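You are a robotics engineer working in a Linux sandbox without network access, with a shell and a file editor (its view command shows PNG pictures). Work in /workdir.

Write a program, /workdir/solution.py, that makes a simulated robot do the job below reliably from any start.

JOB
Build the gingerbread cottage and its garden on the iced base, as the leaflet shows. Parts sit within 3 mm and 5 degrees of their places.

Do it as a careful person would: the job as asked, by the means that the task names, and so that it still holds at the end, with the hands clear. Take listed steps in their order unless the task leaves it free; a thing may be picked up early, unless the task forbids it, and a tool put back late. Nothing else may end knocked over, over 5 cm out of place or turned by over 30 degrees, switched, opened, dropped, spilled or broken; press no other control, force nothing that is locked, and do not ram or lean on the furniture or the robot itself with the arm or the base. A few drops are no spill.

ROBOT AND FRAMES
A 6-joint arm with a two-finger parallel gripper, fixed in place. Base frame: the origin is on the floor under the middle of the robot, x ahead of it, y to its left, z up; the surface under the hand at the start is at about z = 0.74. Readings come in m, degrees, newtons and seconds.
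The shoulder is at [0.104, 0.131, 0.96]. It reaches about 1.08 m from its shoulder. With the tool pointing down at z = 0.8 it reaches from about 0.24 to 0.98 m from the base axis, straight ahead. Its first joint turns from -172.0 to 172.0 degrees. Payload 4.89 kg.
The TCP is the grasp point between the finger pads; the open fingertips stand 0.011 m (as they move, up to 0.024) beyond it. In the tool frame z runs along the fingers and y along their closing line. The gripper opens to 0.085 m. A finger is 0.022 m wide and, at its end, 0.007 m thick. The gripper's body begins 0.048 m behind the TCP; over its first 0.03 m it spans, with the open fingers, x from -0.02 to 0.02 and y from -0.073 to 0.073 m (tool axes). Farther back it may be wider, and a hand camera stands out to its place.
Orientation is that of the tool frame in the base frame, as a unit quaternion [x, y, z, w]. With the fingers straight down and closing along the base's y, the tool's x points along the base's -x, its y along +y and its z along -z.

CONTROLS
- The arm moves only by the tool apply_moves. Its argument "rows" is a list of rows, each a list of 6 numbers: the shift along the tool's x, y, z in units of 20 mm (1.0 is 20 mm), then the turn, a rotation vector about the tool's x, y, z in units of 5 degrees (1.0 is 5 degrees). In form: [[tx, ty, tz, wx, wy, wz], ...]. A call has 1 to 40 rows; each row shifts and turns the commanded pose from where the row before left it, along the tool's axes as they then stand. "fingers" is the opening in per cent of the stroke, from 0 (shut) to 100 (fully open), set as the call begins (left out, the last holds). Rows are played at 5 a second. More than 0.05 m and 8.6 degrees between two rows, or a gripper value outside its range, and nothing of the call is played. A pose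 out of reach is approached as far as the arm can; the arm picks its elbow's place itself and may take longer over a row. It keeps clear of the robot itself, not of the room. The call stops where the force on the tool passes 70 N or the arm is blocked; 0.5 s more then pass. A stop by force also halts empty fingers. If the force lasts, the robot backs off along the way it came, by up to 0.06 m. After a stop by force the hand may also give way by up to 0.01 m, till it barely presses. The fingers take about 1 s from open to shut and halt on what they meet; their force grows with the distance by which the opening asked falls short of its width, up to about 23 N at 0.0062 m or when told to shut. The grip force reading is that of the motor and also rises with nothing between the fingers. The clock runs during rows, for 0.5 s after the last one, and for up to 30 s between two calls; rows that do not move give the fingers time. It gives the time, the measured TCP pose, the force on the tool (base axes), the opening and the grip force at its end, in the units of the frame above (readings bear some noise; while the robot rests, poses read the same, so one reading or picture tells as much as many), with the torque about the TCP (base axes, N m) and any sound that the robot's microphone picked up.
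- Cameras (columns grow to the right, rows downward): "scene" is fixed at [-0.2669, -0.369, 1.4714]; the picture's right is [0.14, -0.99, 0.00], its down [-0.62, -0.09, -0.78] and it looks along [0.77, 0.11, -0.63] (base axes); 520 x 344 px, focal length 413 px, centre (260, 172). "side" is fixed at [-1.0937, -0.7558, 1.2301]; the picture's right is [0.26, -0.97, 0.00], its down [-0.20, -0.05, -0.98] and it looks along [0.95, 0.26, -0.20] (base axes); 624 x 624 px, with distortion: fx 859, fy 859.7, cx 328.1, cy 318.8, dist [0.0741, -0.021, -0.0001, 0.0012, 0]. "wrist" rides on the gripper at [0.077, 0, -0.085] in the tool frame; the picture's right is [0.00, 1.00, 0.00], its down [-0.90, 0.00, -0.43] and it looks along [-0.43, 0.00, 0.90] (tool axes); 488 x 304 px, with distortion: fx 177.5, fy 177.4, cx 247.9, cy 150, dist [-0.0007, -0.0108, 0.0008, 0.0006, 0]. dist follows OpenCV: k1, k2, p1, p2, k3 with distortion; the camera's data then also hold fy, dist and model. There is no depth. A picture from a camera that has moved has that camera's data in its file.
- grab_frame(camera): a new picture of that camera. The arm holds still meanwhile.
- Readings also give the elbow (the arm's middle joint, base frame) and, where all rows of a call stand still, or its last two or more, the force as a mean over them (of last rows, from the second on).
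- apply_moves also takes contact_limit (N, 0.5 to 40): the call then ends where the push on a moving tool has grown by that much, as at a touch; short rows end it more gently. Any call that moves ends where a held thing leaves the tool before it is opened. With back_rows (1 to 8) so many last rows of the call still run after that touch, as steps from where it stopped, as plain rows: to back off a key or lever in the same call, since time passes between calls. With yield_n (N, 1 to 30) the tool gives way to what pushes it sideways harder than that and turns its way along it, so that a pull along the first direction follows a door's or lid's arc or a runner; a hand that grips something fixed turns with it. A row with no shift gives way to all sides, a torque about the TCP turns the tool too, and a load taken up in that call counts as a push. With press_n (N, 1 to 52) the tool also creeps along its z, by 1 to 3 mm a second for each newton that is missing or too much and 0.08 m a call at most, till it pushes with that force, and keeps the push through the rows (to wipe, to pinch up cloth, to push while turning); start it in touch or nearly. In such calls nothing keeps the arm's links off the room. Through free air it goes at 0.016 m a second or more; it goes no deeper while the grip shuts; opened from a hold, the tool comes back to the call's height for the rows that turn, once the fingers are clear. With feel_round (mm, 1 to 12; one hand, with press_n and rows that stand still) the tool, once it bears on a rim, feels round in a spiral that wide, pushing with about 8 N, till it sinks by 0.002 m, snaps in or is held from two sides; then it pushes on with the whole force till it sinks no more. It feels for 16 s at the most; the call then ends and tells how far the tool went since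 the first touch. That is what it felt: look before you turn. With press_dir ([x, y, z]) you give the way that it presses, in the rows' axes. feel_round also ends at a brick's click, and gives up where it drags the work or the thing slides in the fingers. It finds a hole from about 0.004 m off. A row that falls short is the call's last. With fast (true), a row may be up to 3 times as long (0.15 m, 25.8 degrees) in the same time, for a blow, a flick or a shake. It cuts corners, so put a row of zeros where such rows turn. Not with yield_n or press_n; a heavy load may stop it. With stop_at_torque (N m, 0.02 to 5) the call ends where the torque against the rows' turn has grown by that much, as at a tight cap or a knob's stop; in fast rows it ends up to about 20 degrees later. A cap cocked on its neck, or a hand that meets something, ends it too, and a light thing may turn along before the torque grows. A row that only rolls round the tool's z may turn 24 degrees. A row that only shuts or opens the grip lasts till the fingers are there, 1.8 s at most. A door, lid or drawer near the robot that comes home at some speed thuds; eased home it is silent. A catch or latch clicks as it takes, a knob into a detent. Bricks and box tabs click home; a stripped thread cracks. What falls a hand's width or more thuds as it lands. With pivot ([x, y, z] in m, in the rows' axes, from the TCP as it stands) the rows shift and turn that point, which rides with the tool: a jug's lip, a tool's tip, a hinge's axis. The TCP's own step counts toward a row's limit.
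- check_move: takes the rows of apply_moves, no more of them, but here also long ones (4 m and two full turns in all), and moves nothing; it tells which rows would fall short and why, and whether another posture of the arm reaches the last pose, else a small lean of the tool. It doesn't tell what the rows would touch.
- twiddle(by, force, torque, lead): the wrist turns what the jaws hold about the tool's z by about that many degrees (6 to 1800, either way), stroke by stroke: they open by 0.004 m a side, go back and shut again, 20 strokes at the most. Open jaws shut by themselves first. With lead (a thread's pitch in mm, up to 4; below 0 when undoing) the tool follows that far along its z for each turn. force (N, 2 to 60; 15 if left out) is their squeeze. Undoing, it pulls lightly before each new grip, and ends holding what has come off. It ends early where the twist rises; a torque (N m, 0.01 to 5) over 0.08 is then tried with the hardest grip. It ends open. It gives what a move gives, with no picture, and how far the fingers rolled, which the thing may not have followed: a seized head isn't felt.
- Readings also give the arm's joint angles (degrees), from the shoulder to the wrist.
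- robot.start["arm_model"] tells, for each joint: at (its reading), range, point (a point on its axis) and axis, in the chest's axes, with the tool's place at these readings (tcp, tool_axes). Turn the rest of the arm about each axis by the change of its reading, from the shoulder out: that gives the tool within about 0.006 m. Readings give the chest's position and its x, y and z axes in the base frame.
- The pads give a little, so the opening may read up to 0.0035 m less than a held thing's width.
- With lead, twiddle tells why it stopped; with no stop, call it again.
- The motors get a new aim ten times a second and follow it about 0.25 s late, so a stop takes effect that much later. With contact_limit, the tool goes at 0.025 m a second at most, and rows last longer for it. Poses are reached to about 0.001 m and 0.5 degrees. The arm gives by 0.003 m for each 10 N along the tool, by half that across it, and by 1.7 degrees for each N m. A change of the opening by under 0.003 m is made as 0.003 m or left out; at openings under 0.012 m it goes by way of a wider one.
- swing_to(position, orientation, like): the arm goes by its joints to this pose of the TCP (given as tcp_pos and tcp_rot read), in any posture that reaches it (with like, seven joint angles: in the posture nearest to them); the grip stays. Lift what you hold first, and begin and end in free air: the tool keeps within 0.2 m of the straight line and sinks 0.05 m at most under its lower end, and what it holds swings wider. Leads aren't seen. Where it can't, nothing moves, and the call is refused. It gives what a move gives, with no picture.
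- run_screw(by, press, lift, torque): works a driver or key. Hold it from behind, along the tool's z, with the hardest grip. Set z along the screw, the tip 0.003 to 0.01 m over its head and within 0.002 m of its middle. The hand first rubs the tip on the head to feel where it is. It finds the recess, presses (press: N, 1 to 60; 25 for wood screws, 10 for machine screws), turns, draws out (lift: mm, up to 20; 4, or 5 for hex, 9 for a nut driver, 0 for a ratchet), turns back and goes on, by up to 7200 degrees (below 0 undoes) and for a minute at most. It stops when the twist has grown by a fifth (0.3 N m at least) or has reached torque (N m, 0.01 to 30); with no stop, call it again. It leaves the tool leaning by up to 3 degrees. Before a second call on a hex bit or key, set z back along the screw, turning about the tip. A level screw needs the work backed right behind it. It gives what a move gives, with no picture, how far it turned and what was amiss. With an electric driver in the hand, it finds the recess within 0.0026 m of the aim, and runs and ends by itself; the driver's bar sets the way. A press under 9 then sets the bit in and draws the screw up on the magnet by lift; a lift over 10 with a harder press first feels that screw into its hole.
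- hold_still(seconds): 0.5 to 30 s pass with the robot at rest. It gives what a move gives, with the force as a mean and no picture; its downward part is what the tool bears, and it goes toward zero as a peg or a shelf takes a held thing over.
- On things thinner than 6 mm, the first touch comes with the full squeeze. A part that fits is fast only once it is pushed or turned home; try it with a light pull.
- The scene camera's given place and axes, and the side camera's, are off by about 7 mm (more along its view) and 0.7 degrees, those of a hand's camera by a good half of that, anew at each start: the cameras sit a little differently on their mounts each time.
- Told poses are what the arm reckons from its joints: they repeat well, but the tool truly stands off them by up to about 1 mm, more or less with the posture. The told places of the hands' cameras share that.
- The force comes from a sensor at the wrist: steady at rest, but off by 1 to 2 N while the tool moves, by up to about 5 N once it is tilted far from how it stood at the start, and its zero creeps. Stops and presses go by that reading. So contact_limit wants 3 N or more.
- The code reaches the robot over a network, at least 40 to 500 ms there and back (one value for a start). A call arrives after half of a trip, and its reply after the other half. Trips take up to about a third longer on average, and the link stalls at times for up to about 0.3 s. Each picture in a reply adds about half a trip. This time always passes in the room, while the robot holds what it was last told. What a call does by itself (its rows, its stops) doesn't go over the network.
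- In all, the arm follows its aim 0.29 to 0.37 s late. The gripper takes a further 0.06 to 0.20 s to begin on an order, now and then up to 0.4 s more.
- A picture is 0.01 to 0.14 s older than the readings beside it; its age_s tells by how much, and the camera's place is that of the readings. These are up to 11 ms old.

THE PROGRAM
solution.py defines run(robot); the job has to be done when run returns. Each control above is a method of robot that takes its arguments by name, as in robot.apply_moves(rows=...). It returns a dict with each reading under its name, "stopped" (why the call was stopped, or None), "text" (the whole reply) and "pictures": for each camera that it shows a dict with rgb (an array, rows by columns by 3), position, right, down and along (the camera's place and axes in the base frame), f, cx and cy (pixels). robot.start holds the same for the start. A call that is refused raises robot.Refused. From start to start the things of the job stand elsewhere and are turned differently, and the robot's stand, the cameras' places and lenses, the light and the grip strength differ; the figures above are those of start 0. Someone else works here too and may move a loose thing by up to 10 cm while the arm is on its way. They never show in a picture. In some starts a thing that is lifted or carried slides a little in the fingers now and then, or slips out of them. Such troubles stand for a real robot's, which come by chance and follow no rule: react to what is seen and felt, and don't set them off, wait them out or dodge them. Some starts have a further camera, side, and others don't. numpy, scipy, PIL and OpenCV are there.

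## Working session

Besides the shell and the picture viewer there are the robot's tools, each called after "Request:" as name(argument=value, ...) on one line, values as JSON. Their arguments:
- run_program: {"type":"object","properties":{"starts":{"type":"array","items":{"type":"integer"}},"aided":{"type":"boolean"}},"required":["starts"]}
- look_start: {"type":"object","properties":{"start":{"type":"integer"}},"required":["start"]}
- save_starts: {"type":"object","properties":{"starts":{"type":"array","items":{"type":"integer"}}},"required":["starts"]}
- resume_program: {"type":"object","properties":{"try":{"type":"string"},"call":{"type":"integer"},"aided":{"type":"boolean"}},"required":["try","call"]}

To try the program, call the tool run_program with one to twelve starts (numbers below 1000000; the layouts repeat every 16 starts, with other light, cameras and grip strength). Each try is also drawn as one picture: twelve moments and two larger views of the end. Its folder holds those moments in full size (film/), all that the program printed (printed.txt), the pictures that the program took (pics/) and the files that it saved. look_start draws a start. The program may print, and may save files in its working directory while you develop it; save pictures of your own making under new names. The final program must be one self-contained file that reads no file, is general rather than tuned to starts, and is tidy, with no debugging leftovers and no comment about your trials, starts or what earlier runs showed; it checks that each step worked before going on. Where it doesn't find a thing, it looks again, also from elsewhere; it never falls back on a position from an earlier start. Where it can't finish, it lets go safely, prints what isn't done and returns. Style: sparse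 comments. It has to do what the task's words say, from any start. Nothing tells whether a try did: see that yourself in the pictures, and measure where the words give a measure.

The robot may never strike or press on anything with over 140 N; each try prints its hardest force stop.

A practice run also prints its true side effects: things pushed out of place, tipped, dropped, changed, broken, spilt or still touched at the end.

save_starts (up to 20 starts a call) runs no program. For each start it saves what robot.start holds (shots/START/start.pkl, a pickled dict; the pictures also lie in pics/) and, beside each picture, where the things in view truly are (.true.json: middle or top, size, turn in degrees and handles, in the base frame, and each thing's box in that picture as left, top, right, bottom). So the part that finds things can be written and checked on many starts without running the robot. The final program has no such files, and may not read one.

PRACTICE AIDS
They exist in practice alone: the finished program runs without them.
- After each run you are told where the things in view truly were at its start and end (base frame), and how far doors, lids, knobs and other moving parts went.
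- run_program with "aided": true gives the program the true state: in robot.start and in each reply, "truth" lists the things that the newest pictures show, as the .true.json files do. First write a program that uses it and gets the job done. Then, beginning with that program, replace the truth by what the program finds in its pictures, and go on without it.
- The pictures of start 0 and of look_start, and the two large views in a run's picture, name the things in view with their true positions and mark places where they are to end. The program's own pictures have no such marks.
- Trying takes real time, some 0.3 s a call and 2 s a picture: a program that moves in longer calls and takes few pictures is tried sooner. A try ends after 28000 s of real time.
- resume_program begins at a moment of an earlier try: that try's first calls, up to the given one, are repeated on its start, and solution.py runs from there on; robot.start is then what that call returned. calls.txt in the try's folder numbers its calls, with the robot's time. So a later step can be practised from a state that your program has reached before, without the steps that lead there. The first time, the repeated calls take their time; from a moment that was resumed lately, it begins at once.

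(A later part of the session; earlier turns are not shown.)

```bash
cd /workdir && cat src/50_parts.py | head -c 29000
```

```text
# ---------------------------------------------------------------- the parts

class Part:
    """place is in the board frame. pose is where the part was last seen; if None, hint is where to look first."""
    middle = np.zeros(3)
    lies_loose = True
    fragile = False

    def __init__(self, bench, name, shape, place, hint):
        self.bench, self.arm = bench, bench.arm
        self.name, self.shape, self.rims, self.place = name, shape, rim_points(shape), place
        self.pose, self.hint = None, carry(bench.board, hint)
        self.views = []
        self.done = False
        self.patience = 40
        self.leeway = 2.1 if self.lies_loose else 3

    def fit(self, views, pose, doubt, **options):
        return refine(views, self.shape, pose, doubt, self.bench.screens(self), **options)

    def askew(self, turned):
        return min(gap(turned, way)[1] for way in (np.eye(4), HALF_TURN))

    def in_place(self, slack=1):
        place = self.bench.board @ self.place
        return (np.linalg.norm(carry(self.pose, self.middle) - carry(place, self.middle)) < slack * self.leeway
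                and self.askew(inv(place) @ self.pose) < slack * self.leeway * 5 / 3)

    def forget(self):
        if self.pose is not None:
            self.pose, self.hint = None, carry(self.pose, self.middle)

    def may_be_at(self, point):
        x, y, z = carry(inv(self.bench.board), point)
        others = self.bench.known(self)
        return abs(x) < 600 and abs(y) < 260 and -25 < z < 190 and distances(point[None], others)[0] > 3

    def hunt(self):
        """Looks for the part from afar and measures it from close by."""
        self.forget()
        checked = []
        for views in self.bench.overviews(self.hint):
            points = [point for point in self.sightings(views)
                      if self.may_be_at(point) and all(np.linalg.norm(point - old) > 12 for old in checked)]
            for point in sorted(points, key=lambda point: np.linalg.norm(point - self.hint))[:2]:
                checked.append(point)
                self.pose = self.measure(point)
                if self.pose is not None:
                    return
        self.patience -= 12
        raise Trouble('it was not found')

    def advance(self):
        """Takes the next step with this part. It is done once it is seen in its place."""
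        if self.bench.load is not self:
            if self.pose is None or not self.confirm():
                self.hunt()
            self.done = self.in_place()
            self.leeway = 3 if self.done else min(self.leeway + 0.2, 3)
        if not self.done:
            self.patience -= 1
            self.work()

    def work(self):
        if self.bench.load is not self:
            self.fetch()
        self.put()

    def fetch(self):
        grip = self.bench.reach(self, self.grips())
        if grip is None:
            self.forget()
            self.patience -= 6
            raise Trouble('the hand has no room to take it')
        pose, share = self.last_look(self.bench.look())
        if share < 0.42:
            self.forget()
            raise Trouble('it is no longer there')
        self.pose = pose
        self.bench.grasp(self, grip)
        self.lift()

    def lift(self):
        self.arm.move(raised(self.arm.aim, 30), step=8)

    def put_aside(self):
        """Lays the held part on a free spot as it lay before."""
        attitude = frame(turn=turn_of(inv(self.bench.board) @ self.pose))
        self.bench.set_down(self.bench.bring_to_rest([attitude]))


# An ear's inner end (x, z), its direction from z, its width, the opening to come with and the slack to leave with.
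EARS = {WALL: [((52.5, 48), 0, 13.8, 18, 1.6), ((0, 33), 90, 66, 80, 12)],
        GABLE: [((60.8, 59.8), 45, 9.9, 24, 14), ((54.5, 18), 180, 13.8, 18, 1.6)],
        NOTCHED_TREE: [((0, 33), 0, 54, 66, 12), ((0, 11), 180, 36, 48, 12)],
        POINTED_TREE: [((0, 33), 0, 54, 66, 12), ((0, 55), 0, 40, 52, 12)]}


class Biscuit(Part):
    """A wall, gable or tree. It waits in a rack, is taken at a height and goes entry mm down into slots or notches.

    stop is a flat spot of icing beside its place. A biscuit that has fallen is first stood up on a free spot.
    """
    SEATED = (3, 0.7, 0.5, 4, 0.2, 0.5)
    LOOSE = (3, 3, 3, 4, 3, 3)
    lies_loose = False

    def __init__(self, bench, name, shape, rack, place, height, entry, stop):
        super().__init__(bench, name, shape, place, rack[:3, 3])
        self.rack, self.entry, self.stop = rack, entry, stop
        self.middle, self.pose = shape.middle, bench.board @ rack
        self.fragile = shape in (NOTCHED_TREE, POINTED_TREE)
        self.top_grips = [Clasp(hand_down((0, 0, height), heading), shape.high[2] + 36 - height) for heading in (0, 180)]

    def doubt(self):
        local = inv(self.bench.board @ self.rack) @ self.pose
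        return self.SEATED if abs(local[1:3, 3]).max() < 1.5 and local[2, 2] > 0.98 else self.LOOSE

    def confirm(self):
        bench = self.bench
        lengthwise = (inv(bench.board) @ self.pose)[:3, 0]
        heading = 150 if abs(lengthwise[0]) > 0.7 else 125
        guess, self.views = self.pose, []
        for turn in (0, -100):
            self.views.append(bench.look_at(carry(guess, self.middle), heading + turn, 60, 135 + self.middle[2]))
            pose = search(self.views, self.shape, around(guess, x=(5, 1), rx=(7, 0.7)), bench.screens(self))
            pose, share = self.fit(self.views, pose, self.doubt())
            if share > 0.45:
                self.pose = pose
                if turn or self.doubt() == self.SEATED or self.in_place():
                    return True
        return False

    def patches(self, views):
        return [patch(view, is_green if self.fragile else is_brown, self.bench.known(self)) for view in views]

    def sightings(self, views):
        return crossings(views, [middles(mask) for mask in self.patches(views)], 12)

    def measure(self, point):
        self.views = [self.bench.look_at(point, heading, 56, 220, 12) for heading in (20, 90, 160)]
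        patches = self.patches(self.views)
        closer = [p for p in crossings(self.views, [middles(mask) for mask in patches], 20) if np.linalg.norm(p - point) < 50]
        upturn = frame(self.middle, (0, 180, 0)) @ frame(-self.middle)
        for point in sorted(closer, key=lambda p: np.linalg.norm(p - point))[:1] + [point]:
            fits = [self.fit(self.views, pose @ way, self.LOOSE, reaches=(4, 3, 2, 1.5, 1.5))
                    for pose in best_covers(self.views, patches, self.shape, point) for way in (np.eye(4), upturn)]
            pose, share = max(fits, key=lambda fit: fit[1])
            if share > 0.55:
                return pose
        return None

    def grips(self):
        """The top first; then those with which it can be stood up, and last those with which it can only be moved."""
        others = face_grips(self.shape)
        for ((x, z), turn, *sizes), side, face in itertools.product(EARS[self.shape], (1, -1), (1, -1)):
            ear = from_axes((side * x, 0, z), frame(turn=(0, side * turn, 0))[:3, 2], (0, face, 0))
            others += [Pinch(ear, lean, *sizes) for lean in (0, 20, 35, 45, 55, 65)]
        facing = self.bench.board @ hand_down((0, 0, 0), 170)

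        def effort(grip):
            now, upright = tilt(self.pose @ grip.pose), tilt(grip.pose)
            return (max(now, upright) if upright < 63 else 100 + now) + 0.03 * gap(self.pose @ grip.pose, facing)[1]

        return [grip for grips in (self.top_grips, others) for grip in sorted(grips, key=effort)
                if tilt(self.pose @ grip.pose) < 72]

    def last_look(self, view):
        return self.fit(self.views + [view], self.pose, self.doubt())

    def lift(self):
        bench, grip = self.bench, self.bench.grip
        if grip in self.top_grips:
            self.centre_in_hand()
            return self.arm.move(self.arm.aim @ frame((0, 0, -18)), step=6)
        self.arm.guard = {'contact_limit': 15}
        if tilt(grip.pose) < 63:
            self.rear_up()
        for _ in range(4):
            super().lift()
            self.find_in_hand()
            if distances(carry(self.arm.tool @ bench.held, self.rims), bench.things()).min() > 18:
                break

    def centre_in_hand(self):
        bench = self.bench
        bench.held = inv(bench.grip.pose) @ frame((bench.grip.pose @ bench.held)[:3, 3] * (1, 0, 1))

    def rear_up(self):
        """Turns the biscuit up about its foot as far as there is room, for it sags in the fingers while it hangs flat."""
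        bench, things = self.bench, self.bench.things()
        foot = max(carry(self.pose, self.rims[self.rims[:, 2] < 0.5]), key=lambda point: point[2])
        turn = unit(np.cross(self.pose[:3, 2], UP)) * angle(self.pose[:3, 2], UP)
        for share, rise in itertools.product((1, 0.7, 0.4), (4, 40, 80)):
            path = [frame(foot + rise * done ** 2 * UP, turn * share * done) @ frame(-foot) @ self.arm.aim
                    for done in np.linspace(0, 1, 7)[1:]]
            legs = bench.legs(path)
            if (legs and at_ease(legs[-1][-1][1]) and bench.room(sum(legs[1:], []), bench.tool_balls(), things) > 0
                    and bench.room(sum(legs[1:], []), hand_balls(self.arm.opening), things) > 8):
                return self.arm.move(*path, step=8)

    def find_in_hand(self):
        """A biscuit that is held by its edges turns about the fingertips, and gives a little along their line."""
        bench, view = self.bench, self.bench.look()
        tips, line = view.tool @ frame((0, 0, 20)), np.r_[bench.held[1, :3], 0]
        forms = [frame(self.middle) @ (np.eye(4) - give * np.outer(line, line)) @ frame(-self.middle)
                 for give in (0.06, 0.03, 0)]
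        pose = view.tool @ bench.held @ forms[0]
        for spans in (dict(x=(6, 3), z=(6, 3), rx=(15, 3), ry=(30, 3), rz=(6, 3)),
                      dict(x=(3, 1), y=(2, 2), z=(3, 1), rx=(3, 1.5), ry=(3, 1.5), rz=(3, 1.5))):
            pose = search([view], self.shape, around(tips, **spans) @ inv(tips) @ pose, bench.screens(self))
        starts = [pose @ np.linalg.inv(forms[0]) @ form for form in forms]
        fits = [self.fit([view], start, (1, 1, 1, 4, 4, 4), reaches=(4, 3, 2, 1.5, 1.5), pivot=tips) for start in starts]
        (pose, share), form = max(zip(fits, forms), key=lambda pair: pair[0][1])
        if share > 0.5:
            bench.held = inv(view.tool) @ pose @ np.linalg.inv(form)

    def stand_up(self):
        pose = self.bench.bring_to_rest([np.eye(4), *lying(self.bench.grip, (1, -1))])
        self.find_in_hand()
        self.bench.set_down(pose)
        if pose[2, 2] < 0.9:
            self.forget()

    def touch_down(self, stop):
        """Sets the foot on flat icing, which levels the part and tells how deep it hangs in the fingers."""
        bench, arm = self.bench, self.arm
        arm.feel(raised(stop @ inv(bench.held), -1.5), 3 if self.fragile else 5)
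        sunk = (arm.tool @ bench.held - stop)[2, 3]
        bench.held = inv(arm.tool) @ raised(arm.tool @ bench.held, -sunk)
        self.centre_in_hand()

    def sight(self):
        """Measures the held part against plain icing and the base in one picture. Gives the board's pose."""
        bench, view = self.bench, self.bench.look()
        pose, share = refine([view], self.shape, view.tool @ bench.held, (0, 0.5, 0, 0.5, 0, 0.5))
        if share < 0.4:
            self.let_down()
            raise Trouble('it had turned in the fingers')
        bench.held = inv(view.tool) @ pose
        return bench.board_in(view)

    def let_down(self):
        """Lowers the part onto a free spot, however it hangs."""
        bench, arm = self.bench, self.arm
        bench.held = bench.held @ frame(-20 * UP)
        ground = bench.bring_to_rest([np.eye(4)])[2, 3]
        arm.feel(raised(arm.aim, ground + 40 - arm.aim[2, 3]), 3 if self.fragile else 6)
        bench.release()
        self.forget()

    def corner_first(self, seat):
        """Dips one corner into the slot, draws it to the slot's end and lets the rest follow."""
        arm, half = self.arm, self.shape.outline[0, 0]
        slant = np.degrees(np.arcsin(3 / half))

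        def corner_at(x, z, slant):
            return seat @ frame((half + x, 0, z), (0, slant, 0)) @ frame((-half, 0, 0)) @ inv(self.bench.held)

        arm.land(corner_at(-3.5, 13, slant))
        if arm.feel(corner_at(-3.5, 5.5, slant), 3):
            return False
        arm.move(corner_at(1.5, 5.5, slant), corner_at(1.5, 5, 0), corner_at(0, 4, 0), step=1.5)
        return arm.feel(corner_at(0, -2.5, 0), 3 if self.fragile else 5) < 5

    def straight_down(self, seat):
        arm, goal = self.arm, seat @ inv(self.bench.held)
        arm.land(raised(goal, self.entry + 10))
        return arm.feel(raised(goal, -2.5), 3 if self.fragile else 5) < 8

    def put(self):
        bench, arm = self.bench, self.arm
        if bench.grip not in self.top_grips:
            return self.stand_up()
        facing = bench.board @ hand_down((0, 0, 0), 135)
        places = sorted((self.place, self.place @ HALF_TURN), key=lambda p: gap(bench.board @ p @ inv(bench.held), facing)[1])
        stops = [bench.board @ frame((*self.stop, ICING) - self.place[:3, 3]) @ place for place in places]
        hovers = [raised(stop @ inv(bench.held), CARRY_HEIGHT) for stop in stops]
        side = np.copysign(165, (inv(bench.board) @ arm.aim)[0, 3])
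        along = min((bench.board @ frame((side, self.stop[1], ICING + CARRY_HEIGHT)) @ way @ inv(bench.held)
                     for way in (np.eye(4), HALF_TURN)), key=lambda via: gap(via, arm.aim)[1])
        choice = bench.travel(hovers, via=along if gap(arm.aim, hovers[0])[0] > 150 else None)
        place, stop = places[choice], stops[choice]
        clear = raised(place, self.entry + 16)[2, 3] - ICING
        for miss in (0, 0.8, -0.8, 1.6, -1.6):
            self.touch_down(stop)
            arm.move(raised(stop, clear) @ inv(bench.held), step=12)
            board = self.sight()
            if self.entry == 10:
                seated = self.corner_first(board @ place @ frame((0, miss, 0)))
            else:
                seated = self.straight_down(board @ place @ frame((miss, 0, 0)))
            if seated:
                return bench.release()
            back = raised(stop, clear) @ inv(bench.held)
            arm.move(raised(arm.aim, back[2, 3] - arm.aim[2, 3]), back, step=8)
        self.patience -= 4
        raise Trouble('it did not go into its place')


def face_grips(shape):
    """Grips on a biscuit's faces, from all round its rim."""
    grips = []
    for turn, heading in itertools.product(range(0, 360, 30), (0, 180)):
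        ray = frame(shape.middle, (0, turn, 0))
        steps = np.arange(90.0)
        rim = steps[shape.distance(carry(ray, steps[:, None] * UP)) == 0].max(initial=0)
        grips.append(Clasp(ray @ hand_down((0, 0, rim + 4), heading), 36))
    return grips


def lying(grip, faces):
    """Attitudes of a biscuit with one of these faces up: flat, or lifted on the side of the hand."""
    flats = [frame(turn=(90 * face, 0, 0)) for face in faces]
    return [frame(turn=lift * unit(np.cross(UP, (flat @ grip.pose)[:3, 2]))) @ flat for lift in (0, 25, 40) for flat in flats]


class Knobbed(Part):
    """A part that is found by a round knob of one colour."""

    def knobs(self, view):
        return blobs(view, self.colour, self.bench.board[2, 3] + 15, self.radius)

    def sightings(self, views):
        return crossings(views, [self.knobs(view) for view in views], 4)

    def measure(self, point):
        views = []
        for heading in (45, 135, 90, 200):
            view = self.bench.look_at(point, heading, 60, 185, 6)
            for pair in ([other, view] for other in views):
                near = [p for p in self.sightings(pair) if self.may_be_at(p) and np.linalg.norm(p - point) < 60]
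                if near:
                    self.views = pair
                    pose = self.pose_from(min(near, key=lambda p: np.linalg.norm(p - point)))
                    if pose is not None:
                        return pose
            views.append(view)
        return None

    def confirm(self):
        pose = self.measure(carry(self.pose, self.knob))
        self.pose = self.pose if pose is None else pose
        return pose is not None


class Roof(Knobbed):
    colour, radius, knob = staticmethod(is_red), 10, GUMDROP

    def fit(self, views, pose, doubt, **options):
        return super().fit([view.unpiped() for view in views], pose, doubt, **options)

    def fit_flat(self, pose, shift, turn):
        """Fits a pose near this one, in the same plane."""
        poses = around(pose, x=(shift, 1), y=(shift, 1), rz=(turn, 1.5))
        pose = search([view.unpiped() for view in self.views], ROOF, poses, self.bench.screens(self))
        return self.fit(self.views, pose, (2, 2, 0.2, 0.2, 0.2, 3), reaches=(2, 1.5, 1.5))

    def pose_from(self, knob):
        bench, views = self.bench, [view.unpiped() for view in self.views]
        poses = np.vstack([around(yawed(knob, yaw), rx=(60, 4), ry=(60, 4)) for yaw in range(0, 180, 4)])
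        pose = search(views, ROOF, poses @ frame(-GUMDROP))
        pose = search(views, ROOF, around(pose, x=(4, 2), y=(4, 2), z=(4, 2), rz=(3, 1.5)), bench.screens(self))
        for floor in (bench.board, bench.board @ self.place):
            local = inv(floor) @ pose
            if abs(local[2, 3]) < 8 and angle(local[:3, 2], UP) < 12:
                flat, share = self.fit_flat(floor @ from_axes(local[:3, 3] * (1, 1, 0), local[:3, 0], UP), 4, 3)
                if share > 0.68:
                    return flat
        pose, share = self.fit(self.views, pose, (3,) * 6, reaches=(1.5, 1.5, 1.5))
        return pose if share > 0.5 else None

    def confirm(self):
        place, self.views = self.bench.board @ self.place, []
        for turn in (50, 100) if self.in_place(5) else ():
            self.views.append(self.bench.look_at(place[:3, 3], 90 + np.copysign(turn, self.place[0, 2]), 60, 200))
            pose, share = self.fit_flat(place, 7, 6)
            if share > 0.5:
                self.pose = pose
                if self.in_place():
                    return True
        return super().confirm()

    def grips(self):
        facing = self.bench.board @ hand_down((0, 0, 0), 90)
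        poses = sorted((hand_down((0, 0, 32), heading) for heading in range(0, 360, 45)),
                       key=lambda pose: gap(self.pose @ pose, facing)[1] + 400 * abs(pose[1, 0]))
        return [Grip(pose, 18, 40, 40) for pose in poses]

    def last_look(self, view):
        pose, share = self.fit([view], self.pose, (2, 2, 0.5, 0.5, 0.5, 2))
        seen = view.project(carry(pose, GUMDROP))
        return pose, share * any(np.linalg.norm(pixel - seen) < 7 for pixel in self.knobs(view))

    def lift(self):
        self.bench.held[1, 3] = 0
        self.arm.move(self.arm.aim @ frame((0, 0, -40)), step=8)

    def put(self):
        """Lays it on the gables too high up and slides it down to their stubs."""
        bench, arm = self.bench, self.arm
        bench.haul((100, 5) if self.place[0, 2] > 0 else (-175, -40))
        ways = sorted((np.eye(4), HALF_TURN), key=lambda way: -(self.place @ way @ inv(bench.held))[2, 0])
        way = ways[bench.travel([bench.board @ self.place @ frame((-12, 0, 30)) @ way @ inv(bench.held) for way in ways])]
        place = bench.board_in(bench.look()) @ self.place

        def tool_at(x, z):
            return place @ frame((x, 0, z)) @ way @ inv(bench.held)

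        arm.move(tool_at(-12, 18))
        height = arm.feel(tool_at(-12, -5), 3.5) - 5
        if height < -4:
            raise Trouble('it did not come to lie on the gables')
        arm.move(tool_at(-10, height + 1.5))
        arm.feel(tool_at(0, height + 1.5), 3)
        bench.release()


class Stick(Part):
    DOUBT = (3, 3, 1, 1, 0, 2)

    def __init__(self, bench, name, shape, place, cradle):
        super().__init__(bench, name, shape, place, cradle)
        self.pose = bench.board @ frame(cradle)

    def askew(self, turned):
        return min(angle(turned[:3, 1], way) for way in ((0, 1, 0), (0, -1, 0)))

    def confirm(self):
        bench = self.bench
        self.views = [bench.look_at(self.pose[:3, 3], 45, 64.5, 170)]
        pose = search(self.views, STICK, around(self.pose, x=(5, 1), y=(20, 1)), bench.screens(self))
        pose, share = self.fit(self.views, pose, self.DOUBT)
        if share < 0.4 or striped(self.views, pose[None])[0] < 0.3:
            return False
        self.pose = pose
        return True

    def sightings(self, views):
        x = carry(inv(self.bench.board), views[0].at_height(views[0].centre, self.bench.board[2, 3]))[0]
        points = RANDOM.uniform((x - 300, -200, -5), (x + 300, 210, 50), (30000, 3))
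        points[::5, 2] += 90
        pose, score = stripiest(views, carry(self.bench.board, points))
        return [pose[:3, 3]] if score > 0.25 else []

    def measure(self, point):
        for headings in ((30, 120), (60, 150), (0, 90)):
            self.views = [self.bench.look_at(point, heading, 60, 190, 10) for heading in headings]
            pose, score = stripiest(self.views, point + RANDOM.normal(0, 15, (10000, 3)))
            if score > 0.55:
                pose = search(self.views, STICK, around(pose, y=(8, 1)), self.bench.screens(self))
                return self.fit(self.views, pose, (1, 1, 1, 1, 0, 1), reaches=(1.5, 1.5))[0]
            point = pose[:3, 3]
            if score < 0.2 or not self.may_be_at(point):
                break
        return None

    def grips(self):
        facing = self.bench.board @ hand_down((0, 0, 0), 90)
        rated = [(abs(shift) + abs(lean), frame((0, shift, 0), (0, lean, 0)) @ hand_down((0, 0, fingertip(12) - 4), heading))
                 for shift in span(45, 15) for lean in span(30, 15) for heading in (90, -90)]
        rated.sort(key=lambda pair: pair[0] + 0.01 * gap(self.pose @ pair[1], facing)[1])
        return [Grip(pose, 12, opening, 32) for opening in (32, 18) for _, pose in rated]

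    def last_look(self, view):
        return self.fit(self.views + [view], self.pose, self.DOUBT)

    def put(self):
        bench, arm = self.bench, self.arm
        bench.held = from_axes(bench.held[:3, 3], np.cross(UP, bench.held[:3, 1]), -UP)
        bench.haul((100, 5))
        facing = bench.board @ hand_down((0, 0, 0), 90)
        places = sorted((self.place, self.place @ HALF_TURN), key=lambda p: gap(bench.board @ p @ inv(bench.held), facing)[1])
        place = places[bench.travel([bench.board @ raised(place, 22) @ inv(bench.held) for place in places])]
        view = bench.look()
        pose = search([view], STICK, around(view.tool @ bench.held, y=(45, 1)))
        bench.held = inv(view.tool) @ refine([view], STICK, pose, (0.5, 1, 2, 1, 0, 0.5))[0]
        goal = bench.board_in(view) @ place @ inv(bench.held)
        arm.move(raised(goal, 12))
        if arm.feel(raised(goal, -2), 3) > 9:
            raise Trouble('it did not come to lie on the ridge')
        bench.release()


class Lollipop(Knobbed):
    """It is planted with the hand aslant. If it can't be taken that way, it is first laid on a free spot."""
    colour, radius, knob = staticmethod(is_orange), 15, np.zeros(3)
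    middle = 0.39 * TIP
    STOP = (26, 12, ICING - SLOT_FLOOR)

    def askew(self, turned):
        return angle(turned[:3, 2], UP)

    def in_hole(self):
        return np.linalg.norm(carry(self.pose, TIP) - carry(self.bench.board @ self.place, TIP)) < 6

    def pose_from(self, knob):
        views, screens = self.views, self.bench.screens(self)
        ball = search(views, BALL, around(frame(knob), x=(5, 1), y=(5, 1), z=(8, 1)), screens)
        ball, share = refine(views, BALL, ball, (3, 3, 3, 0, 0, 0), screens)
        if share < 0.5:
            return None
        poses = np.array([ball @ yawed((0, 0, 0), yaw) @ frame(turn=(0, 90 - dip, 0))
                          for yaw in range(0, 360, 2) for dip in range(-40, 41, 2)])
        tip = carry(self.bench.board @ self.place, TIP)
        planted = angle(ball[:3, 3] - tip, UP) < 25 and np.linalg.norm(ball[:3, 3] - tip) < 75
        pose = from_axes(ball[:3, 3], (1, 0, 0), ball[:3, 3] - tip) if planted else whitest(views, poses)
        pose, share = self.fit(views, pose, (1, 1, 1, 3, 3, 0))
        return pose if share > 0.58 else None

    def confirm(self):
        bench = self.bench
        if self.in_hole():
            views = [bench.look_at(carry(self.pose, TIP / 2), heading, 50, 170) for heading in (150, 230)]
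            poses = around(bench.board @ self.place @ frame(TIP), rx=(18, 1), ry=(18, 1)) @ frame(-TIP)
            self.pose, share = self.fit(views, search(views, LOLLIPOP, poses, bench.screens(self)), (2, 2, 1, 3, 3, 0))
            if share > 0.5 and self.in_hole():
                return True
        return super().confirm()

    @staticmethod
    def plantable(held):
        stick = -held[:3, 2]
        return 24 < angle(stick, UP) < 60 and angle(stick * (1, 1, 0), (1, 0, 0)) < 35

    def grips(self):
        """Ways to take the ball from above, the handiest first."""
        ball, stick = self.pose[:3, 3], -self.pose[:3, 2]
        rated = []
        for lean, toward, heading in itertools.product((0, 12, 24, 36, 48), range(0, 360, 30), range(0, 360, 15)):
            tool = yawed(ball, toward) @ frame(turn=(0, lean, 0)) @ hand_down((0, 0, 0), heading - toward)
            local = stick @ tool[:3, :3]
            if (lean or not toward) and abs(local[1]) < 0.6 and local[2] > -0.2:
                pose = inv(self.pose) @ tool @ frame((2, 0, -fingertip(30)))
                effort = abs(angle(local, UP) - 42) if self.plantable(inv(pose)) else 200 + lean
                rated.append((effort + 100 * abs(local[1]), pose))
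        rated.sort(key=lambda pair: pair[0])
        return [Grip(pose @ frame(depth * UP), 28.5, opening, 40)
                for depth, opening in ((8, 44), (4.5, 37), (2, 37)) for _, pose in rated]

    def last_look(self, view):
        return refine([view], BALL, self.pose, (1, 1, 0.3, 0, 0, 0), self.bench.screens(self))

    def lift(self):
        self.bench.held[1, 3] = 0
        super().lift()

    def sight(self, stop):
        """Sets the tip on flat icing, where one picture tells its place. Gives the board's pose."""
        bench, arm = self.bench, self.arm
        if arm.feel(raised(stop @ inv(bench.held), -8), 3) == 0:
            raise Trouble('its tip did not touch the icing')
        view = bench.look()
        board = bench.board_in(view)
        tip = carry(inv(board) @ view.tool @ bench.held, TIP)
        nib = search([view], NIB, around(board @ frame((*tip[:2], ICING)), x=(12, 0.4), y=(8, 0.4)))
        ball = carry(view.tool, bench.held[:3, 3]) + (ICING - tip[2]) * UP
        pose = from_axes(nib[:3, 3], (view.tool @ bench.held)[:3, 0], ball - nib[:3, 3]) @ frame(-TIP)
        bench.held = inv(view.tool) @ pose
        return board

    def put(self):
        bench, arm = self.bench, self.arm
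        if not self.plantable(bench.held) or bench.grip.opening < 44:
            return self.put_aside()
        bench.haul((185, 20), (BACK_WAY, FRONT_WAY))
        places = sorted((self.place @ yawed((0, 0, 0), yaw) for yaw in range(0, 360, 15)),
                        key=lambda place: (place @ inv(bench.held))[0, 2])
        things, balls = bench.things(), hand_balls(44)
        places = [p for p in places if clearance(placed(bench.board @ p @ inv(bench.held), balls), things) > 6]
        stops = [bench.board @ frame(self.STOP) @ place for place in places]
        choice = bench.travel([raised(stop, 20) @ inv(bench.held) for stop in stops])
        board = self.sight(stops[choice])
        for miss in ((0, 0), (3, 0), (-3, 0), (0, 3), (0, -3)):
            goal = board @ frame((*miss, 0)) @ places[choice] @ inv(bench.held)
            arm.move(raised(arm.aim, 8), step=6)
            arm.land(raised(goal, 16))
            if arm.feel(raised(goal, -4), 3) < 7:
                return bench.release()
        raise Trouble('it did not go into its hole')

    def straighten(self):
        """The square hole has play. Eased over from one corner into the far one, the stick stays there upright."""
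        bench, arm = self.bench, self.arm
        lean = (inv(bench.board @ self.place) @ self.pose)[:3, 3] * (1, 1, 0)
        corner = np.sign(lean)
        goal = -0.6 * corner if abs(lean[:2]).min() > 7.5 else 9.5 * corner
        way = unit(goal - lean)

        def behind(board, ball, back, turn):
            point = ball - (23 + back) * way + (fingertip(16) - 8) * UP
            return board @ self.place @ hand_down(point, np.degrees(np.arctan2(way[1], way[0])) + turn)

        arm.fingers(16)
        turn = 180 * bench.travel([raised(behind(bench.board, lean, 6, turn), 30) for turn in (0, 180)])
        board
```

```bash
cd /workdir && cat src/50_parts.py | tail -n 75; cat src/30_arm.py; cat src/dbg.py
```

```text
# ---------------------------------------------------------------- the job

def kit(bench):
    """The parts in the leaflet's order."""
    def wall(name, rack, x):
        return Biscuit(bench, name, WALL, rack, yawed((x, HOUSE[1], SLOT_FLOOR), 90), 66, 10, (x - 17, HOUSE[1]))

    def gable(name, rack, y, stop):
        return Biscuit(bench, name, GABLE, rack, frame((HOUSE[0], y, ICING)), 102, 56, (HOUSE[0], stop))

    def roof(name, yaw, hint):
        return Roof(bench, name, ROOF, yawed((*HOUSE, ICING + 118), yaw) @ frame(turn=(0, 45, 0)) @ frame((39.8, 0, 0)), hint)

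    return [wall('right wall', RACKS[1], HOUSE[0] + 42), wall('left wall', RACKS[0], HOUSE[0] - 42),
            gable('window gable', RACKS[3], HOUSE[1] + 40, 82), gable('door gable', RACKS[2], HOUSE[1] - 40, -74),
            roof('left roof', 180, (240, -90, 0)), roof('right roof', 0, (240, 10, 0)),
            Stick(bench, 'candy stick', STICK, frame((*HOUSE, ICING + 124.5)), (355, -40, 20)),
            Biscuit(bench, 'notched tree', NOTCHED_TREE, frame((225, 105, 0)), frame((*TREE, SLOT_FLOOR)),
                    72, 10, (88, -5)),
            Biscuit(bench, 'pointed tree', POINTED_TREE, frame((325, 105, 0)), yawed((*TREE, SLOT_FLOOR), 90),
                    107.5, 82, (100, 18)),
            Lollipop(bench, 'lollipop', LOLLIPOP, frame((*HOLE, SLOT_FLOOR + 66)), (-200, 0, 0))]


def take_stock(bench):
    """Finds the parts that lie about, so that the hand keeps clear of them."""
    for part in bench.parts:
        if part.pose is None:
            try:
                part.hunt()
            except Trouble as trouble:
                print(f'{part.name}: {trouble}')
                bench.back_off()


def build(bench):
    """Works on the first part that isn't done. What only lies in its place is seen to again after any trouble."""
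    while not all(part.done for part in bench.parts):
        part = bench.load or next(part for part in bench.parts if not part.done)
        if part.patience < 0:
            raise Trouble(f'the {part.name} could not be put in its place')
        try:
            part.advance()
        except Trouble as trouble:
            print(f'{part.name}: {trouble}')
            part.patience -= 1
            if isinstance(trouble, Slipped):
                bench.lose_load()
            bench.back_off()
            for other in bench.parts:
                other.done &= not other.lies_loose


def run(robot):
    bench = Bench(robot)
    try:
        bench.survey()
        bench.parts = kit(bench)
        take_stock(bench)
        build(bench)
        robot.hold_still(seconds=8)
        for part in bench.parts:
            part.done = not part.lies_loose
        build(bench)
        print('The cottage and its garden are built.')
    except (Trouble, robot.Refused) as trouble:
        print(f'Stopped: {trouble}. Not done:', ', '.join(p.name for p in bench.parts if not p.done) or 'all parts')
    try:
        if bench.load:
            bench.load.put_aside()
        bench.arm.move(raised(bench.arm.aim, 60))
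    except (Trouble, robot.Refused) as trouble:
        print(f'The hand could not be taken away: {trouble}.')


# ---------------------------------------------------------------- the arm

STILL = [0.0] * 6
TRAVEL_STEP = 30.0
FINE_STEP = 3.0


def hand_balls(opening):
    """Rows of centre and radius that cover the hand and its camera, in the tool frame."""
    tip, inner = fingertip(opening), opening / 2
    balls = []
    for side in (-1, 1):
        balls += [(x, side * (inner + y), tip - 0.5, 0.5) for x in (-10.5, -3.5, 3.5, 10.5) for y in (0.5, 6.5)]
        balls += [(x, side * (inner + 4 + 0.2 * back), tip - back, 4)
                  for x in (-7, 0, 7) for back in (4, 10, 16, 22, 28, 34)]
        joint, knuckle = np.array([inner + 22, tip - 48]), np.array([51 + 0.12 * opening, -63 - 0.27 * opening])
        links = [joint + (knuckle - joint) * k for k in np.linspace(-0.15, 1, 6)] + [(inner + 10, tip - 40)]
        balls += [(x, side * y, z, 9) for x in (-8, 8) for y, z in links]
        balls += [(x, side * (inner / 2 + 10), z, 11) for x in (-9, 9) for z in (-40, -55, -70)]
    balls += [(0, 0, z, 42) for z in range(-92, -250, -25)]
    return np.array(balls + [(86, 0, -102, 28), (55, 0, -128, 22)], float)


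def at_ease(joints):
    """Whether the arm is far enough from the robot's body and from its full stretch to move any way."""
    return joints[0] > -98 and joints[3] > 32


class Arm:
    def __init__(self, robot):
        self.robot = robot
        model = robot.start['arm_model']
        chest = np.array(robot.start['chest position']) * 1000
        self.zero, self.limits = np.array(model['at']), np.array(model['range'])
        self.points, self.axes = np.array(model['point']) * 1000 + chest, np.array(model['axis'])
        x_axis, _, z_axis = model['tool_axes']
        self.rest = from_axes(np.array(model['tcp']) * 1000 + chest, x_axis, z_axis)
        self.note(robot.start)
        self.aim = self.tool
        self.holding, self.guard = False, {}

    def note(self, reply):
        self.tool = frame(np.array(reply['tcp_pos']) * 1000,
                          Rotation.from_quat(reply['tcp_rot']).as_rotvec(degrees=True))
        self.joints = np.array(reply['joint angles'], float)
        self.opening = reply['gripper_width'] * 1000
        self.force = np.array(reply.get('mean force') or reply['wrist_force'], float)
        self.squeeze = reply['gripper_force']
        self.stopped = reply['stopped'] or ('out of reach' if 'out of reach' in reply['text'] else None)

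    def chain(self, joints):
        """The tool's pose, and a point and the axis of each joint."""
        pose, points, axes = np.eye(4), [], []
        for turn, point, axis in zip(joints - self.zero, self.points, self.axes):
            points.append(carry(pose, point))
            axes.append(pose[:3, :3] @ axis)
            pose = pose @ frame(point, axis * turn) @ frame(-point)
        return pose @ self.rest, np.array(points), np.array(axes)

    def solve(self, goal, joints):
        for _ in range(12):
            pose, points, axes = self.chain(joints)
            miss = np.r_[goal[:3, 3] - pose[:3, 3], 4 * turn_of(goal @ inv(pose))]
            if np.linalg.norm(miss) < 1:
                within = (joints >= self.limits[:, 0] + 3) & (joints <= self.limits[:, 1] - 3)
                return joints if within[self.axes.any(1)].all() and joints[0] > -106 and joints[3] > 10 else None
            slope = np.vstack([np.radians(np.cross(axes, pose[:3, 3] - points)).T, 4 * axes.T])
            joints = joints + np.clip(np.linalg.solve(slope.T @ slope + 0.02 * np.eye(7), slope.T @ miss), -25, 25)
        return None

    def link_balls(self, joints):
        tool, points, _ = self.chain(joints)
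        links = [(points[3], points[4], 8, 84), (1.3 * points[4] - 0.3 * points[5], points[5], 5, 66),
                 (points[5], carry(tool, (0, 0, -242)), 3, 66)]
        return np.vstack([np.column_stack([np.linspace(a, b, count), np.full(count, radius)]) for a, b, count, radius in links])

    def route(self, start, joints, goal):
        """A straight way to the goal that the joints allow: a function of progress, and stations on it."""
        quaternion = Rotation.from_matrix(goal[:3, :3] @ start[:3, :3].T).as_quat()
        short = (2 * np.degrees(np.arctan2(quaternion[2], quaternion[3])) + 180) % 360 - 180
        lean = turn_of(yawed((0, 0, 0), -short) @ goal @ inv(start))
        shift = goal[:3, 3] - start[:3, 3]
        for yaw in (short, short - np.copysign(360, short)):
            def way(done, yaw=yaw):
                pose = yawed((0, 0, 0), yaw * done) @ frame(turn=lean * done) @ start
                pose[:3, 3] = start[:3, 3] + shift * done
                return pose

            turn = abs(yaw) + np.linalg.norm(lean)
            stations, now = [], joints
            for done in np.linspace(0, 1, 2 + int(max(turn / 12, np.linalg.norm(shift) / 15)))[1:]:
                now = self.solve(way(done), now)
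                if now is None:
                    break
                stations.append((way(done), now))
            else:
                return way, turn, stations
        return None

    def play(self, poses, **options):
        """Rows count from the commanded pose, which no reading tells, so aim keeps track of it."""
        for first in range(0, len(poses), 40):
            batch = poses[first:first + 40]
            steps = [inv(last) @ pose for last, pose in zip([self.aim] + batch, batch)]
            rows = [[float(v) for v in np.r_[step[:3, 3] / 20, turn_of(step) / 5]] for step in steps]
            self.note(self.robot.apply_moves(rows=rows, **options))
            self.aim = self.tool if self.stopped else batch[-1]
            if self.holding and ('left the tool' in (self.stopped or '') or self.squeeze < 0.4):
                raise Slipped('it slipped out of the fingers')
            if self.stopped:
                return False
        return True

    def move(self, *goals, step=TRAVEL_STEP):
        """Goes through the goals in free air."""
        poses, pose, joints = [], self.aim, self.joints
        for goal in goals:
            found = self.route(pose, joints, goal)
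            if found is None:
                raise Trouble('a pose is out of reach')
            way, turn, stations = found
            count = 1 + int(max(turn / 7.5, gap(pose, goal)[0] / step))
            poses += [way(done) for done in np.linspace(0, 1, count + 1)[1:]]
            pose, joints = goal, stations[-1][1]
        if not self.play(poses + [pose], **self.guard):
            raise Trouble('the arm was stopped: ' + self.stopped)
        miss = inv(self.aim) @ self.tool
        self.aim = self.aim @ frame(0.3 * miss[:3, 3], 0.3 * turn_of(miss))

    def land(self, goal):
        """Comes down exactly on the goal. The joints stick in small moves, so each try starts from above."""
        for _ in range(4):
            self.move(raised(goal, 14), goal, step=8)
            if np.linalg.norm((self.tool - goal)[:2, 3]) + gap(self.tool, goal)[1] < 0.55:
                break

    def feel(self, goal, limit=4.0, step=FINE_STEP):
        """Creeps straight to the goal, or till it touches something. Gives the way left."""
        shift = self.aim[:3, 3] - goal[:3, 3]
        count = 1 + int(np.linalg.norm(shift) / step)
        if self.play([frame(shift * left) @ goal for left in np.linspace(1, 0, count + 1)[1:]], contact_limit=limit):
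            return 0.0
        left = (self.tool - goal)[:3, 3] @ unit(shift)
        self.aim = frame(unit(shift) * left) @ goal
        return left

    def fingers(self, opening, rows=2):
        self.note(self.robot.apply_moves(rows=[STILL] * rows, fingers=float(np.clip(opening / 0.87, 0, 100))))

    def picture(self, camera):
        return self.robot.grab_frame(camera=camera)['pictures'][camera]


# ---- development only
import pickle, traceback, time, os
_LOG = {'views': [], 'fits': [], 'calls': [], 'held': [], 'truth': []}
_job = [None]
_truth = [None]
def _pic(self, camera):
    r = self.robot.grab_frame(camera=camera)
    _truth[0] = r.get('truth')
    return r['pictures'][camera]
Arm.picture = _pic
def _fmt(pose):
    return '%s %s' % (np.round(pose[:3, 3], 1).tolist(), np.round(turn_of(pose), 1).tolist())
_view_init = View.__init__
def _vi(self, picture, mount=np.eye(4), tool=None, opening=None, tint=1.0):
    _view_init(self, picture, mount, tool, opening, tint)
    self.n = len(_LOG['views'])
    _LOG['views'].append((picture, mount, tool, opening, tint))
    j = _job[0]
    _LOG['held'].append((j.load.name, j.held, _name(j.load.shape)) if j and j.load else None)
    _LOG['truth'].append(_truth[0])
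    if j and j.load and _truth[0]:
        ts = [t for t in _truth[0] if j.load.name.split()[-1] in t['name']]
        if ts:
            t = min(ts, key=lambda t: np.linalg.norm(np.array(t['centre']) * 1000 - tool[:3, 3]))
            print('  T v%d' % self.n, 'true-est', np.round(carry(inv(j.board), np.array(t['centre']) * 1000) - carry(inv(j.board) @ tool @ j.held, j.load.middle), 1), 'tilt', t['tilt'])
View.__init__ = _vi
def _name(shape):
    return [k for k, v in globals().items() if v is shape and k.isupper()][0]
_refine = refine
def refine(views, shape, pose, doubt, *a, **k):
    out = _refine(views, shape, pose, doubt, *a, **k)
    others = a[0] if a else k.get('others', ())
    b = _job[0].board if _job[0].board is not None else np.eye(4)
    pts = [v.project(carry(out[0], v.visible_edges(shape, out[0], others)[:, :3])) for v in views]
    _LOG['fits'].append(([v.n for v in views], _name(shape), pose, out[0], out[1], pts, b))
    print('  fit#%d %s v%s %.2f by %s at %s' % (len(_LOG['fits']) - 1, _name(shape), [v.n for v in views], out[1], _fmt(inv(pose) @ out[0]), _fmt(inv(b) @ out[0])))
    return out
_note = Arm.note
def _nt(self, reply):
    _note(self, reply)
    self.reply = reply
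    _LOG['calls'].append({k: v for k, v in reply.items() if k not in ('pictures', 'arm_model')})
    extra = [l for l in reply['text'].split('\n') if l.split(':')[0] not in ('clock', 'tcp_pos', 'tcp_rot', 'wrist_force', 'mean force', 'torque', 'gripper_width', 'gripper_force', 'joint angles', 'elbow', 'chest position', 'chest axes', "joints allow a turn about the tool's z of", 'stops so far') and 'changed by as much' not in l]
    if extra: print('  !! t=%.1f' % reply['clock'], extra)
Arm.note = _nt
def _wrap(cls, name, post=None):
    f = vars(cls)[name]
    def g(self, *a, **k):
        if post is None: print('==', name, getattr(self, 'name', ''), 't=%.0f' % _job[0].arm.reply['clock'], 'cpu %.0f' % time.process_time(), 'call', len(_LOG['calls']) + len(_LOG['views']) - len(_job[0].first_pictures) - 1)
        r = f(self, *a, **k)
        if post: post(self, r, *a, **k)
        return r
    setattr(cls, name, g)
def _pm(self, r, *goals, **k):
    d, a = gap(self.tool, goals[-1])
    if d > 1.8 or a > 0.7: print('  landed off %.2f mm %.2f deg' % (d, a))
_wrap(Arm, 'move', _pm)
_wrap(Arm, 'feel', lambda self, r, goal, *a, **k: print('  feel left %.2f' % r, np.round((inv(goal) @ self.tool)[:3, 3], 1), 'stop' if self.stopped else '', self.force, 'w %.1f g %.1f' % (self.opening, self.squeeze)))
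_wrap(Bench, 'grasp', lambda self, r, *a, **k: print('  grasped w %.1f g %.1f' % (self.arm.opening, self.arm.squeeze), 'held', _fmt(self.held)))
_wrap(Bench, 'reach', lambda self, r, part, g: r and print('  grip', type(r).__name__, 'w', r.width, _fmt(r.pose), 'tilt %.0f' % tilt(part.pose @ r.pose)))
_wrap(Bench, 'bring_to_rest', lambda self, r, a: print('  rest at', _fmt(inv(self.board) @ r)))
_wrap(Bench, 'survey', lambda self, r: print('  mount', _fmt(self.mount), 'board', _fmt(self.board), 'tint', np.round(self.tint, 2)))
_wrap(Biscuit, 'touch_down', lambda self, r, *a: print('  touch-down: held', _fmt(self.bench.held)))
for _c in (Part, Biscuit, Knobbed, Roof, Stick, Lollipop):
    for _n in list(vars(_c)):
        if _n in ('fetch', 'put', 'hunt', 'confirm', 'put_aside', 'straighten', 'stand_up', 'rear_up'): _wrap(_c, _n)
_job_init = Bench.__init__
def _ji(self, robot):
    _job[0] = self
    _job_init(self, robot)
Bench.__init__ = _ji
_run = run
def run(robot):
    try:
        _run(robot)
    except Exception:
        print(traceback.format_exc())
    finally:
        print(' ' * 2600)
        print('END t=%.0f cpu %.0f views %d' % (_job[0].arm.reply['clock'], time.process_time(), len(_LOG['views'])), 'not done:', [p.name for p in _job[0].parts if not p.done])
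        pickle.dump(_LOG, open('log.pkl', 'wb'))


def _restore(robot, run, done):
    L = pickle.load(open('/workdir/runs/%s/log.pkl' % run, 'rb'))
    bench = Bench(robot)
    bench.mount, bench.board, bench.tint = L['views'][-1][1], L['fits'][-1][6], L['views'][-1][4]
    bench.parts = kit(bench)
    for part in bench.parts[:done]:
        part.pose, part.done = bench.board @ part.place, True
    return bench, L
def _true(bench, key):
    r = bench.arm.robot.grab_frame(camera='scene')
    ts = [t for t in r['truth'] + bench.arm.robot.grab_frame(camera='wrist')['truth'] if key in t['name']]
    t = ts[0]
    print('  TRUE', key, np.round(carry(inv(bench.board), np.array(t['centre']) * 1000), 1), 'tilt', t['tilt'], 'yaw', t['yaw'])
    return t
```

```bash
cd /workdir && cat src/10_geometry.py
```

```text
"""Builds the gingerbread cottage and its garden. Lengths are in mm, angles in degrees.

The board frame has its origin on the board under the middle of the iced base, x toward the
garden, y toward the back of the cottage and z up.
"""
import contextlib
import copy
import itertools

import cv2
import numpy as np
from scipy.optimize import least_squares
from scipy.spatial.transform import Rotation

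UP = np.array([0.0, 0.0, 1.0])


class Trouble(Exception):
    """A step did not work."""


class Slipped(Trouble):
    """The held part has left the fingers."""


# ---------------------------------------------------------------- poses

def frame(shift=(0, 0, 0), turn=(0, 0, 0)):
    pose = np.eye(4)
    pose[:3, :3] = cv2.Rodrigues(np.radians(np.asarray(turn, float)))[0]
    pose[:3, 3] = shift
    return pose


def yawed(shift, yaw):
    return frame(shift, (0, 0, yaw))


def from_axes(origin, x, z):
    z = unit(z)
    y = unit(np.cross(z, x))
    pose = frame(origin)
    pose[:3, :3] = np.column_stack([np.cross(y, z), y, z])
    return pose


def levelled(pose):
    """The pose, rolled about its y till its x is level."""
    x = np.cross(pose[:3, 1], UP)
    return from_axes(pose[:3, 3], x, np.cross(x, pose[:3, 1]))


def inv(pose):
    back = np.eye(4)
    back[:3, :3] = pose[:3, :3].T
    back[:3, 3] = -pose[:3, :3].T @ pose[:3, 3]
    return back


def carry(pose, points):
    return np.asarray(points, float) @ pose[:3, :3].T + pose[:3, 3]


def turn_of(pose):
    return Rotation.from_matrix(pose[:3, :3]).as_rotvec(degrees=True)


def raised(pose, height):
    return frame(UP * height) @ pose


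def unit(v):
    v = np.asarray(v, float)
    return v / np.maximum(np.linalg.norm(v, axis=-1, keepdims=True), 1e-9)


def gap(a, b):
    """Distance and angle between two poses."""
    return np.linalg.norm(a[:3, 3] - b[:3, 3]), np.linalg.norm(turn_of(inv(a) @ b))


def angle(a, b):
    return np.degrees(np.arccos(np.clip(unit(a) @ unit(b), -1, 1)))


def span(reach, step):
    count = int(round(reach / step))
    return np.arange(-count, count + 1) * step


# ---------------------------------------------------------------- shapes

def line(a, b, spacing=2.0, inset=1.0):
    """Rows of point and tangent along a straight edge."""
    a, b = np.asarray(a, float), np.asarray(b, float)
    length = np.linalg.norm(b - a)
    if length < 3 * inset:
        return np.zeros((0, 6))
    at = np.linspace(inset, length - inset, max(2, int(length / spacing)))
    way = (b - a) / length
    return np.column_stack([a + at[:, None] * way, np.tile(way, (len(at), 1))])


def ring(centre, axis, radius, count):
    basis = from_axes(centre, np.roll(axis, 1) + (0.3, 0.5, 0.1), axis)[:3, :3]
    turn = np.linspace(0, 2 * np.pi, count, endpoint=False)
    out = np.column_stack([np.cos(turn), np.sin(turn), 0 * turn]) @ basis.T
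    return np.column_stack([centre + radius * out, np.cross(basis[:, 2], out)])


class Prism:
    """An outline in x and z, drawn out along y."""
    GRAIN = 0.25

    def __init__(self, outline, half):
        self.outline, self.half = np.array(outline, float), half
        low, high = self.outline.min(0), self.outline.max(0)
        self.low, self.high = np.array([low[0], -half, low[1]]), np.array([high[0], half, high[1]])
        self.middle = (self.low + self.high) / 2
        self.corner = low - 2
        filled = np.zeros(((high - low + 4) / self.GRAIN).astype(int)[::-1] + 1, np.uint8)
        cv2.fillPoly(filled, [np.round((self.outline - self.corner) / self.GRAIN).astype(np.int32)], 1)
        self.inside = cv2.erode(filled, np.ones((3, 3), np.uint8)) > 0
        self.outside = cv2.distanceTransform(1 - filled, cv2.DIST_L2, 5) * self.GRAIN
        rims = []
        for before, here, after in zip(np.roll(self.outline, 1, 0), self.outline, np.roll(self.outline, -1, 0)):
            rims += [line((here[0], y, here[1]), (after[0], y, after[1])) for y in (-half, half)]
            if unit(here - before) @ unit(after - here) < 0.6:
                rims.append(line((here[0], -half, here[1]), (here[0], half, here[1]), min(2.0, half / 5)))
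        self.rims = np.vstack(rims)

    def edges(self, eye):
        return self.rims[~self.hides(self.rims[:, :3], eye)]

    def face(self, spacing):
        """Evenly spread points of the middle plane."""
        xs, zs = (self.middle[k] + span(self.high[k] - self.middle[k] - spacing / 2, spacing) for k in (0, 2))
        points = np.array([(x, 0, z) for x in xs for z in zs])
        return points[self.inside[self.cell(points)]]

    def cell(self, points):
        index = np.round((points[..., ::2] - self.corner) / self.GRAIN).astype(int)
        index = np.clip(index, 0, np.array(self.inside.shape[::-1]) - 1)
        return index[..., 1], index[..., 0]

    def hides(self, points, eye):
        ray = eye - points
        ray = np.where(abs(ray) < 1e-6, 1e-6, ray)
        ends = np.stack([(self.low + 0.02 - points) / ray, (self.high - 0.02 - points) / ray])
        enter, leave = np.maximum(ends.min(0).max(1), 0), np.minimum(ends.max(0).min(1), 1)
        at = enter[:, None] + (leave - enter)[:, None] * np.linspace(0, 1, 40)
        samples = points[:, None] + at[..., None] * ray[:, None]
        return (leave > enter) & self.inside[self.cell(samples)].any(1)

    def distance(self, points):
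        near = np.clip(points, self.low, self.high)
        return np.hypot(np.linalg.norm(points - near, axis=-1), self.outside[self.cell(near)])


def box(half_x, half_y, bottom, top):
    return Prism([(-half_x, bottom), (half_x, bottom), (half_x, top), (-half_x, top)], half_y)


def biscuit(right_half):
    return Prism(right_half + [(-x, z) for x, z in right_half[::-1] if x], 3.5)


class Round:
    """Balls (centre, radius) and rods (end, end, radius); their edges depend on the view."""

    def __init__(self, balls=(), rods=()):
        self.balls = [(np.array(c, float), r) for c, r in balls]
        self.rods = [(np.array(a, float), np.array(b, float), r) for a, b, r in rods]

    def edges(self, eye):
        rims = []
        for centre, radius in self.balls:
            sine = radius / np.linalg.norm(eye - centre)
            way = unit(eye - centre)
            rims.append(ring(centre + way * radius * sine, way, radius * np.sqrt(1 - sine ** 2), 48))
        for a, b, radius in self.rods:
            way = unit(b - a)
            out = eye - a - way * ((eye - a) @ way)
            sine = radius / max(np.linalg.norm(out), radius)
            side = np.cross(way, unit(out)) * np.sqrt(1 - sine ** 2)
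            for sign in (-1, 1):
                offset = radius * (unit(out) * sine + sign * side)
                rims.append(line(a + offset, b + offset))
            rims += [ring(end, way, radius, 20) for end in (a, b)]
        rims = np.vstack(rims)
        return rims[~self.hides(rims[:, :3], eye)]

    def distance(self, points):
        apart = [np.linalg.norm(points - centre, axis=-1) - radius for centre, radius in self.balls]
        for a, b, radius in self.rods:
            way, length = unit(b - a), np.linalg.norm(b - a)
            along = (points - a) @ way
            across = np.linalg.norm(points - a - along[..., None] * way, axis=-1)
            apart.append(np.maximum(across - radius, abs(along - length / 2) - length / 2))
        return np.min(apart, axis=0)

    def hides(self, points, eye):
        samples = points[:, None] + unit(eye - points)[:, None] * np.arange(0.5, 90, 1.5)[:, None]
        return (self.distance(samples) < -0.2).any(1)


class Group:
    """A shape with attachments that hide things and take up room, but show no edges."""

    def __init__(self, main, *others):
        self.main, self.all = main, (main, *others)

    def edges(self, eye):
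        rims = self.main.edges(eye)
        return rims[~self.hides(rims[:, :3], eye)]

    def hides(self, points, eye):
        return np.any([shape.hides(points, eye) for shape in self.all], axis=0)

    def distance(self, points):
        return np.min([shape.distance(points) for shape in self.all], axis=0)


class Icing:
    """The edges of the base's white top; the white lies to the left of each tangent."""
    bright_left = True

    def __init__(self):
        rims = [line((-105, -95, ICING), (105, -95, ICING), 5), line((125, -75, ICING), (125, 75, ICING), 5),
                line((105, 95, ICING), (-105, 95, ICING), 5), line((-125, 75, ICING), (-125, -75, ICING), 5)]
        for cut in CUTS:
            cut = np.column_stack([cut, np.full(len(cut), ICING)])
            rims += [line(a, b, 3, 2) for a, b in zip(cut, np.roll(cut, -1, 0))]
        self.rims = np.vstack(rims + [ring(np.array([*HOLE, ICING]), -UP, 3.4, 12)])

    def edges(self, eye):
        return self.rims


TABLE = 740.0
BOARD_THICKNESS = 10.0
ICING = 18.0
SLOT_FLOOR = 8.0
HOUSE = np.array([-30.0, 5.0])
TREE = np.array([78.0, -35.0])
HOLE = np.array([82.0, 52.0])
CROSS_ARM = np.array([(-4.2, 4.2), (-4.2, 18.7), (4.2, 18.7)])
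CUTS = [HOUSE + (x, 0) + np.array([(-4.2, -58.7), (-4.2, 58.7), (4.2, 58.7), (4.2, -58.7)]) for x in (-42, 42)]
CUTS.append(TREE + np.vstack([CROSS_ARM @ yawed((0, 0, 0), 90 * k)[:2, :2] for k in range(4)]))

BASE_TOP = Icing()
WALL = biscuit([(58, 0), (58, 66), (46.2, 66), (44.2, 64), (44.2, 36), (35.8, 36), (35.8, 64), (33.8, 66)])
GABLE = biscuit([(37.8, 0), (37.8, 28), (46.2, 28), (46.2, 0), (60, 0), (60, 52), (70.5, 62.5), (63.5, 69.5),
                 (56, 62), (0, 118)])
TREE_SIDE = [(18, 0), (18, 12), (32, 12), (20, 38), (27, 38), (14.5, 60), (20, 60)]
NOTCHED_TREE = biscuit(TREE_SIDE + [(11.5, 82), (6.2, 82), (4.2, 80), (4.2, 40)])
POINTED_TREE = biscuit([(4.2, 42), (4.2, 0)] + TREE_SIDE + [(0, 104)])
GUMDROP = np.array([0.0, 0.0, 17.0])
ROOF = Group(box(38, 62, 0, 6), Round(balls=[(GUMDROP, 9)], rods=[((0, 0, 6), GUMDROP, 9)]))
STICK = Round(rods=[((0, -60, 0), (0, 60, 0), 6)])
STRIPE_PITCH = 15.0
BALL = Round(balls=[((0, 0, 0), 14.4)])
TIP = np.array([0.0, 0.0, -66.0])
LOLLIPOP = Round(balls=[((0, 0, 0), 14.4), (TIP + 1.2 * UP, 1.2)], rods=[((0, 0, -14), (0, 0, -61), 2.5)])
NIB = Group(Round(balls=[(2.5 * UP, 2.5)]), Round(rods=[(2.5 * UP, 60 * UP, 2.6)]))
```

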